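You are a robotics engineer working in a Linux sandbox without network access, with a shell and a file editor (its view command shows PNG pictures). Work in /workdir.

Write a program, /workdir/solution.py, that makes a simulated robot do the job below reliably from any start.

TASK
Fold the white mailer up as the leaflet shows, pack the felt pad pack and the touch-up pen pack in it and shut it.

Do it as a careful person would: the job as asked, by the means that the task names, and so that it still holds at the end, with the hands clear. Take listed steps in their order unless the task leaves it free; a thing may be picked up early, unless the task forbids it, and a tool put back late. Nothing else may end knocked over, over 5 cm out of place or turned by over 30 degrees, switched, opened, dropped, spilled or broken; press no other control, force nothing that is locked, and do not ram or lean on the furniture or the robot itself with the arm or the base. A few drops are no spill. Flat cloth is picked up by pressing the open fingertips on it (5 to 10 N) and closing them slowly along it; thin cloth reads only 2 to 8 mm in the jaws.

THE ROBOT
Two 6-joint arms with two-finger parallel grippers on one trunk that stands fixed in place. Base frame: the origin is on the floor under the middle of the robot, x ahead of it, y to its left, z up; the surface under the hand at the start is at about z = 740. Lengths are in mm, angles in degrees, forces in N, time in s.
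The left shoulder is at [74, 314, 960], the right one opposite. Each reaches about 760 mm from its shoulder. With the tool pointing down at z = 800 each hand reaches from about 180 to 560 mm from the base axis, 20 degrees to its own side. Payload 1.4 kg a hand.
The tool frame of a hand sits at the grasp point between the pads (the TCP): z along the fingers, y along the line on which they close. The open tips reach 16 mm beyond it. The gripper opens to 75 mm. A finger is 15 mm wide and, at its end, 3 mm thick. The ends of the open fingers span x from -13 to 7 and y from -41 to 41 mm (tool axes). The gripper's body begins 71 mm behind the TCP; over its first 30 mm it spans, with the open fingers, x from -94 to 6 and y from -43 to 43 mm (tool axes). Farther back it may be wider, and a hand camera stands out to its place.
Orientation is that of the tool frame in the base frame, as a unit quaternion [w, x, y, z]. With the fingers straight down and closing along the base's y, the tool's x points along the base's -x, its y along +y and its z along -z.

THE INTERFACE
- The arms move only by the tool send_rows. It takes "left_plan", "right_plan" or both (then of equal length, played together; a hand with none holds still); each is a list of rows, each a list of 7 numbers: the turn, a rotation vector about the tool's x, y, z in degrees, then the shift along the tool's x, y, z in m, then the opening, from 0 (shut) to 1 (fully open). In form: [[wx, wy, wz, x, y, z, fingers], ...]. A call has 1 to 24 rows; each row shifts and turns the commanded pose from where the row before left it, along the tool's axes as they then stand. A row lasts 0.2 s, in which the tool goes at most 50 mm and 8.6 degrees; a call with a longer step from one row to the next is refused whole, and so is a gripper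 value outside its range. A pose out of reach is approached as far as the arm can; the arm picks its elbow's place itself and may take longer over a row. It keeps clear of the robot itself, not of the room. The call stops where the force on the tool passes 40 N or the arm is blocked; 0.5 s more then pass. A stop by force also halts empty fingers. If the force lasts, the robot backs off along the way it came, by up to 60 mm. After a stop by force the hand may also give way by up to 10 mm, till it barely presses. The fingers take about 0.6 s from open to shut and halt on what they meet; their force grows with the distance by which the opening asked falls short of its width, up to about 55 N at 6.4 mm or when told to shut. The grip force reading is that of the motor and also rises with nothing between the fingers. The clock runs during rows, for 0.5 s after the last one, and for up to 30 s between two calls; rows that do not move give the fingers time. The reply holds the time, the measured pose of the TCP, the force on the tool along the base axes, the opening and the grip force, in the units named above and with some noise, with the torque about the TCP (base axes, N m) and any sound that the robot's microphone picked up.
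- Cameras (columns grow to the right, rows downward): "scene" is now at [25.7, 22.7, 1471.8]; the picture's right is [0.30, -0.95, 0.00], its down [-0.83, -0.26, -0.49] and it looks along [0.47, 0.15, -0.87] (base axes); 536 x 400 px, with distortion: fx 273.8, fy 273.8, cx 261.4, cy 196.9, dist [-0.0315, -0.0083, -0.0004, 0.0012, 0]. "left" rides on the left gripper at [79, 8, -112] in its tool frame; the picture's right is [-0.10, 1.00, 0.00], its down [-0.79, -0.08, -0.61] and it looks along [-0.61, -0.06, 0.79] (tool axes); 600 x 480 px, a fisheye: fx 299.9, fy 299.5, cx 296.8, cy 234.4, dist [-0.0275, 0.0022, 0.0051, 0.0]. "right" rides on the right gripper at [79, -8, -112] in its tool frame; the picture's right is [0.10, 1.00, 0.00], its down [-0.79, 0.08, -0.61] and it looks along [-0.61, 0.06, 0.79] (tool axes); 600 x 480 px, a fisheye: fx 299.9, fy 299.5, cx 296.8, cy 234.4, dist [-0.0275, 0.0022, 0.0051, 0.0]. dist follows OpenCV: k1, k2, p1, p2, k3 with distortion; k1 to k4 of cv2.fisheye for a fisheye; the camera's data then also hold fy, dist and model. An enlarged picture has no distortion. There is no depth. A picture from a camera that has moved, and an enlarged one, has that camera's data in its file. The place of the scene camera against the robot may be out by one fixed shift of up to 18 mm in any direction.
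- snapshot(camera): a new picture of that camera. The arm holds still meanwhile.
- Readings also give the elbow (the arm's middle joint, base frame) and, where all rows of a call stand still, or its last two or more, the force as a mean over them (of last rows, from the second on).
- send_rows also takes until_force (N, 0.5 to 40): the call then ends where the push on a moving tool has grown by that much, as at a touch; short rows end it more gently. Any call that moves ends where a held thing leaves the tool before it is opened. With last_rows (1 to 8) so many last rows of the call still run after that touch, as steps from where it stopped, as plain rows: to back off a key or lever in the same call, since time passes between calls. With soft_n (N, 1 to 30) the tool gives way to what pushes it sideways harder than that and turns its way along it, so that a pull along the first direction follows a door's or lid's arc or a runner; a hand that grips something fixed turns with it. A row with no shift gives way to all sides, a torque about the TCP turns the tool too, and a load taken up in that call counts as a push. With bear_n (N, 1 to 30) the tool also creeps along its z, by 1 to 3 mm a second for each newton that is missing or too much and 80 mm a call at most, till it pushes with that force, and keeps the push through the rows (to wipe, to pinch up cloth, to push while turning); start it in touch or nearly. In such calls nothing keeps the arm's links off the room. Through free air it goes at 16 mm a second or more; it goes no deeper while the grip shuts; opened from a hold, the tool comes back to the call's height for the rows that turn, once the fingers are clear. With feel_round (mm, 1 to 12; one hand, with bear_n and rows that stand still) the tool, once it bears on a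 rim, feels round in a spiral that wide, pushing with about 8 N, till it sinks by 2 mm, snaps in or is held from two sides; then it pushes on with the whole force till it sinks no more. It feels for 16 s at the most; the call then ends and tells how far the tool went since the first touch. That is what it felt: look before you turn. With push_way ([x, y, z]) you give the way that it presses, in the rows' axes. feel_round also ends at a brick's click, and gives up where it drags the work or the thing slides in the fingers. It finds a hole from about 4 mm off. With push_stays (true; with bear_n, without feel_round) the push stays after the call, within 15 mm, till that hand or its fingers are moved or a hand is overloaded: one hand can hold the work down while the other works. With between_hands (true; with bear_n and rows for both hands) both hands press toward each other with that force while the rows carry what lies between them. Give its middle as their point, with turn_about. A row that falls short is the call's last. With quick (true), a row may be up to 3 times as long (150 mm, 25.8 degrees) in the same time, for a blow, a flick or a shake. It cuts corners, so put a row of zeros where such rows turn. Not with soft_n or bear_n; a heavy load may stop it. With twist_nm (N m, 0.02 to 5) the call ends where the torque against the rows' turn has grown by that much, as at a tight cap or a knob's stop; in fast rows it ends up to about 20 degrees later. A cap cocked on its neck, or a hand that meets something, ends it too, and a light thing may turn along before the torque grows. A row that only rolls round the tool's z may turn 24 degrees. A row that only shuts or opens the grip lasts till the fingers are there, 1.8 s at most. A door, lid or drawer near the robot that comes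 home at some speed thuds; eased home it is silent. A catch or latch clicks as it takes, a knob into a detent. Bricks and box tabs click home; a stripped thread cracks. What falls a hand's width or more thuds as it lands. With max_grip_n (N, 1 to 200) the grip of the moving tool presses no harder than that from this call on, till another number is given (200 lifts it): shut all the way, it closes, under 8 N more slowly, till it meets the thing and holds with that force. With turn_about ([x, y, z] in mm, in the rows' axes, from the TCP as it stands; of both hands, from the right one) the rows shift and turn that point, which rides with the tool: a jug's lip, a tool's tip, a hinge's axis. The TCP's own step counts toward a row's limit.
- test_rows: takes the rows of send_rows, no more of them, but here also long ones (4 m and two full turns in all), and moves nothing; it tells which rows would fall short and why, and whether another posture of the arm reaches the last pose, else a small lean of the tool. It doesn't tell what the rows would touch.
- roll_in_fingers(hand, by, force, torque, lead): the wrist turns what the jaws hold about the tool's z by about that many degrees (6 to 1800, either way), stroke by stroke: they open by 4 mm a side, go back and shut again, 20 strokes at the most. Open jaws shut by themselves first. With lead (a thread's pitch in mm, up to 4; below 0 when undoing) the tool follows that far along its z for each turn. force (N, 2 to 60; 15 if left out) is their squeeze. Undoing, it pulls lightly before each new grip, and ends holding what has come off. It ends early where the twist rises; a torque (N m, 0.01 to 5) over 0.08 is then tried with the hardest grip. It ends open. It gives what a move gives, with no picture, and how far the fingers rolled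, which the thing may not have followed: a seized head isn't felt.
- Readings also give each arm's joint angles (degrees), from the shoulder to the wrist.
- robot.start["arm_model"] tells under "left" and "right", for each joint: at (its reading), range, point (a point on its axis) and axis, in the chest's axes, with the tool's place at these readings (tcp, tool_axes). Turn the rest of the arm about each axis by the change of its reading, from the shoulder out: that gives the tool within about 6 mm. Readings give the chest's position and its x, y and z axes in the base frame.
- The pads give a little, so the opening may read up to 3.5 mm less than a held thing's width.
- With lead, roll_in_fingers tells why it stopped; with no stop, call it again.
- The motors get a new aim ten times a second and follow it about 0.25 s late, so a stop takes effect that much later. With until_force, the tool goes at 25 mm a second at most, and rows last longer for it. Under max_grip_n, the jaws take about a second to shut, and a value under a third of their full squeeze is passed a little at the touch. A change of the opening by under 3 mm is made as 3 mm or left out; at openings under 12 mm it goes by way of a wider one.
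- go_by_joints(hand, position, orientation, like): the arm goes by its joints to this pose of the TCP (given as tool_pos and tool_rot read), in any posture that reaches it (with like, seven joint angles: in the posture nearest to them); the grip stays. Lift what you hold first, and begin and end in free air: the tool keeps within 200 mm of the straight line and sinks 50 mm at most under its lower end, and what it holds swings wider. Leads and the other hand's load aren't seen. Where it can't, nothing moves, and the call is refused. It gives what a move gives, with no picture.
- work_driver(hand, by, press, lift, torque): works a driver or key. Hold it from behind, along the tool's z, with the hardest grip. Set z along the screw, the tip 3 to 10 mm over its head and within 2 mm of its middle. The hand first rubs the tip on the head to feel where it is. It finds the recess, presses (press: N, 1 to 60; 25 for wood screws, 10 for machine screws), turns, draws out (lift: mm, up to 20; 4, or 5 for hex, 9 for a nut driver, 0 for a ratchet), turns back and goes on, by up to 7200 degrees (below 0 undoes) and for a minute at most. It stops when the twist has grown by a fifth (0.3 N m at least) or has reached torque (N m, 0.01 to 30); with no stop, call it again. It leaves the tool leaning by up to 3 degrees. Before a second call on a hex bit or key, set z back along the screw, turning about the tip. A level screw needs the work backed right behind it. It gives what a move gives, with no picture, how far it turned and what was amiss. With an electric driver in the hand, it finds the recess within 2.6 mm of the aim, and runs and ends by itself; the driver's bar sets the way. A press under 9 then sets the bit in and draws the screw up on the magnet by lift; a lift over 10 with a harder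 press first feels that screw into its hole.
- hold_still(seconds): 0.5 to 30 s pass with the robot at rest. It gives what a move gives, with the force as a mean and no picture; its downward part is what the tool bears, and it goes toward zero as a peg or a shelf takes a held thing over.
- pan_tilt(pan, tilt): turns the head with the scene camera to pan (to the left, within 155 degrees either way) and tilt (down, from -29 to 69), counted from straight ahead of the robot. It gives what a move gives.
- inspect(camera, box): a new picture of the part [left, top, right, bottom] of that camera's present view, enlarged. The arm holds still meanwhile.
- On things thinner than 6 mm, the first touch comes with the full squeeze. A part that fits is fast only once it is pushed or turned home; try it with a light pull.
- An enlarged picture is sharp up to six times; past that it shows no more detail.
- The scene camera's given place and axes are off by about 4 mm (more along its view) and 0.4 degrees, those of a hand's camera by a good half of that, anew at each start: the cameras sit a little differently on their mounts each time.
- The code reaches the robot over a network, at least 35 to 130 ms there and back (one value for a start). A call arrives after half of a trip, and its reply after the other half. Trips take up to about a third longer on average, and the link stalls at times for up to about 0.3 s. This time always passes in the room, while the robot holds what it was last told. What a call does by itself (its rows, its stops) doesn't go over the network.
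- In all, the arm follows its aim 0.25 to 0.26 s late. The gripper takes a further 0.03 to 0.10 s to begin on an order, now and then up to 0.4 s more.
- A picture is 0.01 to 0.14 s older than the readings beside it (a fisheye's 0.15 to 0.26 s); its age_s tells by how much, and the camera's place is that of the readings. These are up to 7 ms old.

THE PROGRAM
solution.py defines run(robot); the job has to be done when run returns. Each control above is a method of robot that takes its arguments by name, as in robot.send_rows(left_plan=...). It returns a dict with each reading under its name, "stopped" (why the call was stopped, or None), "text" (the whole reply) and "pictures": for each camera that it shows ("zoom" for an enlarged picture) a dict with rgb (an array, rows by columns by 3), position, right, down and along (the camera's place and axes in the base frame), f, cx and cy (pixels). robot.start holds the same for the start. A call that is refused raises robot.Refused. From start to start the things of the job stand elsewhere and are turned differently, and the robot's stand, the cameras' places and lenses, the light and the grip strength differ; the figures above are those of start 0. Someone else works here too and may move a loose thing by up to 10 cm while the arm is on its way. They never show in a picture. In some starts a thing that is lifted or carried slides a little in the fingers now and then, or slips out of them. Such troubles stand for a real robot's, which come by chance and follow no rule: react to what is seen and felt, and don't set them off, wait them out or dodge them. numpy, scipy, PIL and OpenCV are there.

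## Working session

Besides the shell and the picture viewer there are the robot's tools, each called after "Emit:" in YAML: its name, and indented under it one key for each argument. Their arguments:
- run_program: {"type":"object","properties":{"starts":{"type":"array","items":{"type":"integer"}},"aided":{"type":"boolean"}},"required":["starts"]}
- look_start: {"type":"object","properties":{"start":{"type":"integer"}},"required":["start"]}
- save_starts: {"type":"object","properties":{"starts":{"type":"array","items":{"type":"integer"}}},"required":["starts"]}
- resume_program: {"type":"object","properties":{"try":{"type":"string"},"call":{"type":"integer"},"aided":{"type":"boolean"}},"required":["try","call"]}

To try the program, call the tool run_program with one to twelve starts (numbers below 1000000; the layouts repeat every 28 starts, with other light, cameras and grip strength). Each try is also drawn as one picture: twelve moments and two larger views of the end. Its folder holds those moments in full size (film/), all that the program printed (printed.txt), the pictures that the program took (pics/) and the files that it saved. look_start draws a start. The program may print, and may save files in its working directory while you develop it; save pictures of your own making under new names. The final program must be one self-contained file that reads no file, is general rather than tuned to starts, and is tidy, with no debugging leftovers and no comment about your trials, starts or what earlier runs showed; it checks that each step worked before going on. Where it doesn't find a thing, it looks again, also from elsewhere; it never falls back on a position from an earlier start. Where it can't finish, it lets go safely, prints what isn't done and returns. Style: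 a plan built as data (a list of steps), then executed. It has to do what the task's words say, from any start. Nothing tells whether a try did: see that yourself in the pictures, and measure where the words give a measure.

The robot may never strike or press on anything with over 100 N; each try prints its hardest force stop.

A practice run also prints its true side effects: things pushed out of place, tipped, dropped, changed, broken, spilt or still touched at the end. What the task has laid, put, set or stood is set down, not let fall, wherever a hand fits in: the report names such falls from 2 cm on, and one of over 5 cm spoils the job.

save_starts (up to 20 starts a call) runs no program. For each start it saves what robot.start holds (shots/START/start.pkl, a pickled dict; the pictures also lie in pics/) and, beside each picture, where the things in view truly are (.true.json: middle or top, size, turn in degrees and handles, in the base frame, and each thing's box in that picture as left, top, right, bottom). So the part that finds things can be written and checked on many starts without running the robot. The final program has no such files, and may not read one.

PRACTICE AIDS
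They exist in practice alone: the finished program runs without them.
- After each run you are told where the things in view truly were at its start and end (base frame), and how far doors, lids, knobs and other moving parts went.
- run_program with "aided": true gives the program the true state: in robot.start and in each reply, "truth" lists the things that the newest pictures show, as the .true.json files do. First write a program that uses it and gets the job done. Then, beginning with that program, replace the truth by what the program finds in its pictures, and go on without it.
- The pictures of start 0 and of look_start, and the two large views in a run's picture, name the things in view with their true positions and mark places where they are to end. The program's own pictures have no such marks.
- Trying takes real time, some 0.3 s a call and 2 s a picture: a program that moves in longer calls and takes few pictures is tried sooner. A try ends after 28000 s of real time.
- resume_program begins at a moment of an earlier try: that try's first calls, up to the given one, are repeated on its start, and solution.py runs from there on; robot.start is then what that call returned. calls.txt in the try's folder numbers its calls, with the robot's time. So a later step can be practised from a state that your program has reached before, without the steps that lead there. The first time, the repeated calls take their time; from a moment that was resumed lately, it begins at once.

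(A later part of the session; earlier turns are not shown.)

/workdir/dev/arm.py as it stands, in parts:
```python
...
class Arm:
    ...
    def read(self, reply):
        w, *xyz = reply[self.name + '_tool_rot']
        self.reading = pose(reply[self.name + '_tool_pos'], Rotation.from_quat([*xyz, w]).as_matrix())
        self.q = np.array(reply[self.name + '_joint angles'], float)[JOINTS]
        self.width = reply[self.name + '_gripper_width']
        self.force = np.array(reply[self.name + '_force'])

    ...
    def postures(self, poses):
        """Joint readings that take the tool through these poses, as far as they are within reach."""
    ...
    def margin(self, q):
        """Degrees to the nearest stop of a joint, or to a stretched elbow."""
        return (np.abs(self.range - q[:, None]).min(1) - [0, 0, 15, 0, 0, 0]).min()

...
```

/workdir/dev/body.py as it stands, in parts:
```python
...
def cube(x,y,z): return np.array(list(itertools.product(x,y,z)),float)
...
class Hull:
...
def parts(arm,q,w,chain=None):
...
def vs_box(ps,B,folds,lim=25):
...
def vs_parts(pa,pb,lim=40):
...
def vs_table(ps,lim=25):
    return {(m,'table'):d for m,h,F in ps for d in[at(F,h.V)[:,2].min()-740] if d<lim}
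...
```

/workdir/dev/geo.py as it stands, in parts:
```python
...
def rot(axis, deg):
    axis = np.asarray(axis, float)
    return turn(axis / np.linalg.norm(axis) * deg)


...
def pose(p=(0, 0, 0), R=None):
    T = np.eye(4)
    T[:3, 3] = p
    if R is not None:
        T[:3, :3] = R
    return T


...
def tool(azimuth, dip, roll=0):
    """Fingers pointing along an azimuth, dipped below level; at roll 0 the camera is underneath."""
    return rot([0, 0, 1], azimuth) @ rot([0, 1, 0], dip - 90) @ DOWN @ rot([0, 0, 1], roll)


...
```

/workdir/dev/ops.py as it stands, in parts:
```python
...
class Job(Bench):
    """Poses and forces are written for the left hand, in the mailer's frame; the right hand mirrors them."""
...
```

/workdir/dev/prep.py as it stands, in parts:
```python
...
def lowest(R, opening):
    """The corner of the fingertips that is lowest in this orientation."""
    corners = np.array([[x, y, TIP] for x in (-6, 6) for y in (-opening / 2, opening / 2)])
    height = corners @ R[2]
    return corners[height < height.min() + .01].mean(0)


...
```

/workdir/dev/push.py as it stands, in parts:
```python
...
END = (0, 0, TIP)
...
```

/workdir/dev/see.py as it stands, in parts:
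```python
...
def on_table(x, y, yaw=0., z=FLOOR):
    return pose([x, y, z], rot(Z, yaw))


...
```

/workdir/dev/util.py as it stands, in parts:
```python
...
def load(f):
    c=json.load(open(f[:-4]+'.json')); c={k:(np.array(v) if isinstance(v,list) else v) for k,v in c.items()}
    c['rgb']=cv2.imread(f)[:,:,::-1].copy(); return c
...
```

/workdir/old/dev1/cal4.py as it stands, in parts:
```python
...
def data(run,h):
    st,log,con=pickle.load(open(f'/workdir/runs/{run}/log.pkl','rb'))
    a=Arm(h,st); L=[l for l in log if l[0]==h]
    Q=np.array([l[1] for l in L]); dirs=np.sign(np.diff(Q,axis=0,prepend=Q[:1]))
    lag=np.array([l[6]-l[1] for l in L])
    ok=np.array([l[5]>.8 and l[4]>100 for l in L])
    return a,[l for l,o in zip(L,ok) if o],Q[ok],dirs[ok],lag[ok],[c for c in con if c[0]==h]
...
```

```bash
cd /workdir/dev; cat > opt.py <<'EOF'
"""Offline design tool: orientations with most clearance along a path (left hand, box frame)."""
import sys,pickle,numpy as np,cv2,body
exec(''.join(open(f'/workdir/dev/{n}.py').read() for n in('geo','arm','flat','see','push','prep','ops')))
np.set_printoptions(precision=0,suppress=True,linewidth=170)
class Robot: start=pickle.load(open('/workdir/shots/6/start.pkl','rb'))
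job=Job(Robot); L=job.left
BOXES=[on_table(440,20),on_table(440,-20)]
ROOM=[('chest',body.Hull(body.cube((-70,125),(-230,230),(860,915))),np.eye(4)),('plate',body.Hull(body.cube((-70,125),(-420,420),(880,905))),np.eye(4)),
      ('leaflet',body.Hull(np.array([(x,y,z) for y in(0,420) for x,z in((0,0),(134,265),(193,0))],float)),pose([530,175,740]))]
def clear(point,R,spot,opening,states,skip,q0=None,cap=25,extra=(),boxes=BOXES[1:]):
    best=(cap,'')
    for B in boxes:
        T=B@pose(point-R@spot,R); q=next(L.postures([T]),None)
        if q is None: return (-50,'reach')
        best=min(best,(L.margin(q)*1.5,'joint')); ps=body.parts(L,q,opening)
        d={k:v for k,v in body.vs_table(ps).items() if k[0][:3]!='tip'}
        if d and min(d.values())<-5: return (-40,'table')
        d.update(body.vs_parts([p for p in ps if p[0]!='upper'],ROOM+[(n,h,B@F) for n,h,F in extra],cap))
        for st in states:
            for k,v in body.vs_box(ps,B,st,cap).items():
                v=skip(k[0].rstrip('+-'),k[1],v)
                if v is not None: d[k]=min(v,d.get(k,99))
        if d: k=min(d,key=d.get); best=min(best,(d[k],'/'.join(k)))
    return best
def _one(a): return clear(*a[0],**a[1])
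def path(keys,skip,az,dip,roll,rate=25,**kw):
    """keys: (point, spot, opening, states)"""
    import multiprocessing as mp
    G=list(itertools.product(az,dip,roll)); Rs=[tool(*g) for g in G]; Q=Rotation.from_matrix(Rs).as_quat(); D=np.degrees(2*np.arccos(np.clip(np.abs(Q@Q.T),0,1)))
    global JOBS; JOBS=[((np.array(p,float),R,s(R) if callable(s) else np.array(s),o,st,skip),kw) for p,s,o,st in keys for R in Rs]
    with mp.Pool(2) as P: out=P.map(_idx,range(len(JOBS)),chunksize=50)
    C=np.array([o[0] for o in out]).reshape(len(keys),-1); cost=np.exp(-C/5); acc=cost[0]; back=[]
    for c in cost[1:]:
        M=acc[:,None]+np.where(D<=rate,(D/rate)**2*.01,1e9); back.append(M.argmin(0)); acc=M.min(0)+c
    i=[acc.argmin()]
    for b in back[::-1]: i.append(b[i[-1]])
    for k,j in enumerate(i[::-1]): print(k,np.array(keys[k][0]),G[j],'%.0f'%C[k,j],out[k*len(G)+j][1],'| best',G[C[k].argmax()],'%.0f'%C[k].max())
def _idx(i): return _one(JOBS[i])
EOF
cat > /tmp/o1.py <<'EOF'
import sys; sys.path.insert(0,'/workdir/dev')
from opt import *
base={'front':85,'back':88,'left front ear':94}
def key(a,r=37):
    p=np.array([51.5,89.5,16])+rot(Z,a)@[7,r,0]
    return p,END,0,[{**base,'left back ear':max(a-4,-18),'left wing':w,'lid':l} for w,l in((-4,-3),(20,6))]
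def skip(m,t,v):
    if t=='left back ear': return v+14 if m=='tip' else v+8 if m=='finger' else v
    if m=='tip': return v+6
    return v
path([key(-40,70),key(-40),key(0),key(30),key(60),key(90),key(120),key(150),key(176)],skip,range(-100,-29,10),(22,30,38,46,56),range(-100,81,20),rate=32)
EOF
time python /tmp/o1.py
```

```text
0 [102. 139.  16.] (-30, 38, -100) 16 finger-/leaflet | best (-30, 38, -100) 16
1 [ 81. 113.  16.] (-40, 30, -80) 7 body/left wing | best (-50, 30, -60) 8
2 [ 58. 126.  16.] (-50, 30, -100) 9 tip-/left back ear | best (-30, 30, -80) 10
3 [ 39. 125.  16.] (-70, 38, -100) 11 tip+/left back ear | best (-70, 46, -100) 11
4 [ 23. 114.  16.] (-70, 30, -80) 13 tip+/left back ear | best (-70, 30, -60) 13
5 [14. 96. 16.] (-70, 30, -80) 13 tip-/left back ear | best (-70, 30, -80) 13
6 [16. 77. 16.] (-80, 30, -100) 8 body/left wing | best (-80, 30, -100) 8
7 [27. 61. 16.] (-60, 22, -80) 5 body/left wing | best (-60, 22, -80) 5
8 [42. 53. 16.] (-50, 22, -80) 1 body/left wing | best (-30, 56, 60) 6
real	0m32.630s
user	1m3.744s
sys	0m0.151s
```

```bash
cd /workdir/dev; cat > /tmp/o1.py <<'EOF'
import sys; sys.path.insert(0,'/workdir/dev')
from opt import *
base={'front':85,'back':88,'left front ear':94}
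def key(a,r=37):
    p=np.array([51.5,89.5,16])+rot(Z,a)@[7,r,0]
    return p,END,0,[{**base,'left back ear':max(a-4,-18),'left wing':w,'lid':l} for w,l in((-4,-3),(12,3))]
def skip(m,t,v):
    if t=='left back ear': return v+18 if m=='tip' else v+10 if m=='finger' else v
    if m=='tip': return v+8
    return v
path([key(-35,65),key(-35),key(0),key(30),key(60),key(90),key(120),key(150),key(176)],skip,range(-90,-29,10),(22,25,28,32),range(-110,-49,10),rate=22)
print('front ear')
base={'front':85,'back':88,'left back ear':-16}
def key(a,r=37,z=16):
    p=np.array([-51.5,89.5,z])+rot(Z,-a)@[-7,r,0]
    return p,END,0,[{**base,'left front ear':max(a-4,-8),'left wing':w,'lid':l} for w,l in((12,3),)]
def skip(m,t,v):
    if t=='left front ear': return v+18 if m=='tip' else v+10 if m=='finger' else v
    if m=='tip': return v+8
    return v
path([key(-30,65),key(-30),key(0),key(30),key(60),key(90),key(120),key(150),key(176)],skip,range(-120,-39,10),(24,32,40,48,56,64),range(-100,61,20),rate=25)
print('hold')
base={'front':85,'back':88,'left back ear':90,'left front ear':90,'left outer':90,'left top':90,'left inner':90}
for x,y in((-5,24),(-12,24),(-12,36),(-20,36),(-5,40)):
    path([((x,y,1.5),lambda R:lowest(R,0),0,[{**base,'lid':l,'left wing':12} for l in (0,4)])],lambda m,t,v:None if t=='floor' else v,range(-100,-19,10),range(48,85,6),range(-40,41,20),boxes=[on_table(440,20),on_table(430,-70)])
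EOF
time python /tmp/o1.py
```

```text
0 [ 95. 139.  16.] (-30, 32, -90) 17 body/left inner | best (-30, 32, -90) 17
1 [ 78. 116.  16.] (-40, 32, -100) 11 tip-/left back ear | best (-40, 32, -100) 11
2 [ 58. 126.  16.] (-50, 32, -100) 13 tip-/left back ear | best (-30, 32, -50) 14
3 [ 39. 125.  16.] (-60, 32, -100) 14 body/table | best (-70, 32, -90) 14
4 [ 23. 114.  16.] (-70, 32, -90) 16 tip-/left back ear | best (-70, 32, -90) 16
5 [14. 96. 16.] (-70, 32, -90) 17 tip-/left back ear | best (-70, 32, -90) 17
6 [16. 77. 16.] (-70, 28, -90) 11 finger+/left front ear | best (-70, 28, -90) 11
7 [27. 61. 16.] (-60, 25, -90) 7 finger+/left front ear | best (-60, 25, -90) 7
8 [42. 53. 16.] (-50, 22, -90) 5 body/left outer | best (-50, 22, -90) 5
front ear
0 [-90. 142.  16.] (-40, 64, 60) 25  | best (-120, 40, -20) 25
1 [-76. 118.  16.] (-40, 56, 60) 25 tip+/left outer | best (-40, 56, 60) 25
2 [-58. 126.  16.] (-50, 48, 40) 16 tip+/left front ear | best (-40, 48, 40) 17
3 [-39. 125.  16.] (-70, 48, 20) 15 tip+/left outer | best (-40, 40, -80) 17
4 [-23. 114.  16.] (-90, 40, 0) 16 tip+/left outer | best (-60, 40, -100) 18
5 [-14.  96.  16.] (-80, 48, 0) 16 tip-/left outer | best (-60, 48, -100) 17
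6 [-16.  77.  16.] (-80, 48, 0) 15 tip+/floor | best (-80, 48, 0) 15
7 [-27.  61.  16.] (-100, 40, 0) 12 body/left wing | best (-100, 40, 0) 12
8 [-42.  53.  16.] (-110, 40, 0) 4 finger-/front | best (-110, 40, 0) 4
hold
0 [-5. 24.  2.] (-50, 66, 40) 6 carriage-/front | best (-50, 66, 40) 6
0 [-12.  24.   2.] (-20, 60, -20) 4 finger+/lid | best (-20, 60, -20) 4
0 [-12.  36.   2.] (-20, 60, -20) 4 finger+/lid | best (-20, 60, -20) 4
0 [-20.  36.   2.] (-30, 60, -20) 4 finger-/front | best (-30, 60, -20) 4
0 [-5. 40.  2.] (-50, 66, 40) 6 carriage-/front | best (-50, 66, 40) 6
real	1m17.919s
user	2m29.447s
sys	0m0.344s
```

```bash
cd /workdir; sed -n '/== 6/,/== 10/p' runs/068_start10/log.txt | cut -c1-170
```

```text
== 6 crack_back ['right'] call 212
  sight right True [-0.1 -1.2 -0.6] [-0.2  0.  -0. ]
  220 V: back=23 front=6 @458,79,762 y1 t23 | r[-52 -43  74]w75
  221 off: back=5 @454,79,746 t5 | r[-81 -39  31]w75
  222 in:  | r[-80 -49  21]w56
  224 V: back=53 @474,80,783 t53 | r[-24 -50 120]w16
== 7 fold_front ['right'] call 224
  225 pinch: back=54 @475,80,784 t55 | r[-27 -49 118]w2
  229 down: back=24 front=56 @459,78,743 t2 | r[-69 -49  37]w3
  230 up: front=103 @458,79,742 t0 | r[-37 -48  38]w3
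  look [447.5  83.3] 1.1 front=103 back=24
  234 open: front=94 @460,78,741 y3 | r[-24 -52  46]w40
  235 front: front=126 | r[ -2 -52  38]w40
  237 front: front=140 lfe=-12 rfe=-12 | r[  6 -52  29]w40
  238 front: front=142 lfe=-17 rfe=-17 @461,78,741 | r[  7 -52  29]w40
  look [449.7  82.5] 2.4 front=85 back=24 lfe=-5 rfe=-5
== 8 fold_back [] call 240
  246 under: front=85 lw=2 rfe=-5 | l[169  99  10]w0
  248 back: back=78 lw=21 lid=6 @463,77,741 y1 | l[ 74 100 114]w0
  252 again: back=31 lw=9 @461,68,742 y-2 | r[  -3 -144   -2]w0
  254 back: back=88 lw=11 @460,68,742 | l[ 63  69 119]w0
  256 back: lbe=-7 lfe=-5 lw=9 rbe=-7 @461,68,741 | l[17 67 38]w0
  257 back: lbe=-14 rbe=-14 | l[15 68 33]w0
  258 back: lbe=-32 rbe=-32 | l[12 68 29]w0
  look [449.7  72.3] -2.0 front=85 back=89 lid=6 lfe=-5 lbe=-16 lw=9 rfe=-5 rbe=-16
== 9 fold_ears ['right'] call 261
  268 ear: back=89 lbe=-16 rw=8 @471,72,742 y2 | r[ 49 -54  19]w0
  269 off: lw=6 | r[  -5 -130   60]w0
  273 ear: back=88 rfe=4 @481,73,742 y6 | r[-52 -53  14]w0
  274 off: rfe=3 @483,73,742 y7 | r[   5 -131   59]w0
  look [471.7  77.6] 6.2 front=85 back=88 lfe=-5 lbe=-16 lw=6 rfe=3 rw=8
== 10 fold_ears ['left'] call 275
```

```bash
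cd /workdir/dev; cat push.py | head -40; ls ../runs/068_start10/pics | tr '\n' ' '; python - <<'EOF'
import pickle
D=pickle.load(open('/workdir/runs/068_start10/data.pkl','rb')); print(len(D),[ (d['call'],d['tag']) for d in D])
EOF
cat ../runs/068_start10/pics/$(ls ../runs/068_start10/pics | grep zoom.json | tail -1)
```

```text
# ---------------------------------------------------------------- pushing the flat blank about
END = (0, 0, TIP)
HAND = np.array([(x, y, z) for y in (-1, 1) for x, y, z in ((0, 41 * y, 16), (-30, 62 * y, -56), (-94, 50 * y, -60),
                                                            (105, 22 * y, -112), (-44, 30 * y, -195))])
# Places on the cut edges with room for a fingertip, and the way in which it pushes there.
RIMS = np.array([[(x, s * y), (u, s * v)] for s in (1, -1) for x, y, u, v in (
    (47.5, 185, -1, 0), (-47.5, 185, 1, 0), (30, 213, 0, -1), (-25, 213, 0, -1), (-77, 136.6, 0, -1),
    (77, 136.6, 0, -1), (-109.4, 72, 1, 0), (-109.4, 30, 1, 0), (169, 130.3, 0, -1), (193, 106, -.94, -.33),
    (144, 124, .55, -.83), (228, 77, 0, -1), (259.8, 35, -1, 0))]) @ np.eye(2, 3)
HUB, GYRATION = np.array([38., 0, 0]), 130.  # the middle of the blank's weight, and how far that spreads


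def tips_at(point, R, spot=END):
    return pose(point - R @ spot, R)


def raised(T, height):
    return pose([0, 0, height]) @ T


def off_leaflet(leaflet, points):
    """The least distance of these points from the leaflet, which leans back from its near left corner."""
    x, y, z = np.moveaxis(np.asarray(points), -1, 0)
    ahead, beside = leaflet[0] + .5 * (z - TABLE) - x, y - leaflet[1]
    return np.where((ahead > 0) & (beside > 0), np.hypot(ahead, beside), np.maximum(ahead, beside)).min(-1)


def twist_between(A, B):
    """The slide (mm) and turn (mm at the radius of gyration) of the blank's hub from pose A to pose B."""
    T = inv(A @ pose(HUB)) @ B @ pose(HUB)
    return np.array([*T[:2, 3], np.radians(heading(T)) * GYRATION])


def push_misfits(twist):
    """For each two places on the edge, how far pushes there fall short of moving the blank this way."""
    cones = [[(*f[:2], np.cross(point - HUB, f)[2] / GYRATION) for f in push + np.cross([[0, 0, -.5], [0, 0, .5]], push)]
             for point, push in RIMS]
    misfit = np.ones((len(RIMS),) * 2)
248_zoom.json 248_zoom.png 251_right.json 251_right.png 262_zoom.json 262_zoom.png 267_zoom.json 267_zoom.png 269_zoom.json 269_zoom.png 276_zoom.json 276_zoom.png 280_zoom.json 280_zoom.png 289_zoom.json 289_zoom.png 296_zoom.json 296_zoom.png 298_zoom.json 298_zoom.png 304_zoom.json 304_zoom.png 312_zoom.json 312_zoom.png 317_zoom.json 317_zoom.png 319_zoom.json 319_zoom.png 327_zoom.json 327_zoom.png 332_zoom.json 332_zoom.png 335_zoom.json 335_zoom.png 344_zoom.json 344_zoom.png 358_zoom.json 358_zoom.png 362_zoom.json 362_zoom.png 365_zoom.json 365_zoom.png 367_zoom.json 367_zoom.png 375_zoom.json 375_zoom.png 389_zoom.json 389_zoom.png 392_zoom.json 392_zoom.png 396_zoom.json 396_zoom.png 398_zoom.json 398_zoom.png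 406_zoom.json 406_zoom.png 412_scene.json 412_scene.png 415_left.json 415_left.png 422_zoom.json 422_zoom.png 428_zoom.json 428_zoom.png 432_zoom.json 432_zoom.png 434_scene.json 434_scene.png 437_right.json 437_right.png 444_zoom.json 444_zoom.png 448_zoom.json 448_zoom.png 449_zoom.json 449_zoom.png 32 [(224, 'V'), (229, 'down'), (231, 'look'), (237, 'front'), (240, 'look'), (248, 'back'), (254, 'back'), (256, 'back'), (261, 'look'), (268, 'ear'), (273, 'ear'), (275, 'look'), (282, 'ear'), (287, 'ear'), (289, 'look'), (298, 'look'), (311, 'look'), (314, 'up'), (317, 'over'), (319, 'down'), (327, 'look'), (340, 'look'), (343, 'up'), (346, 'over'), (348, 'down'), (356, 'look'), (372, 'set'), (377, 'shove'), (381, 'look'), (393, 'set'), (397, 'look'), (398, 'end')]
{"position": [30.4, 0.0, 1472.9], "right": [0.001, -1.0, 0.0], "down": [-0.8658, -0.0009, -0.5004], "along": [0.5004, 0.0005, -0.8658], "f": 944.1, "cx": 554.6, "cy": 328.3, "age_s": 0.039}
```

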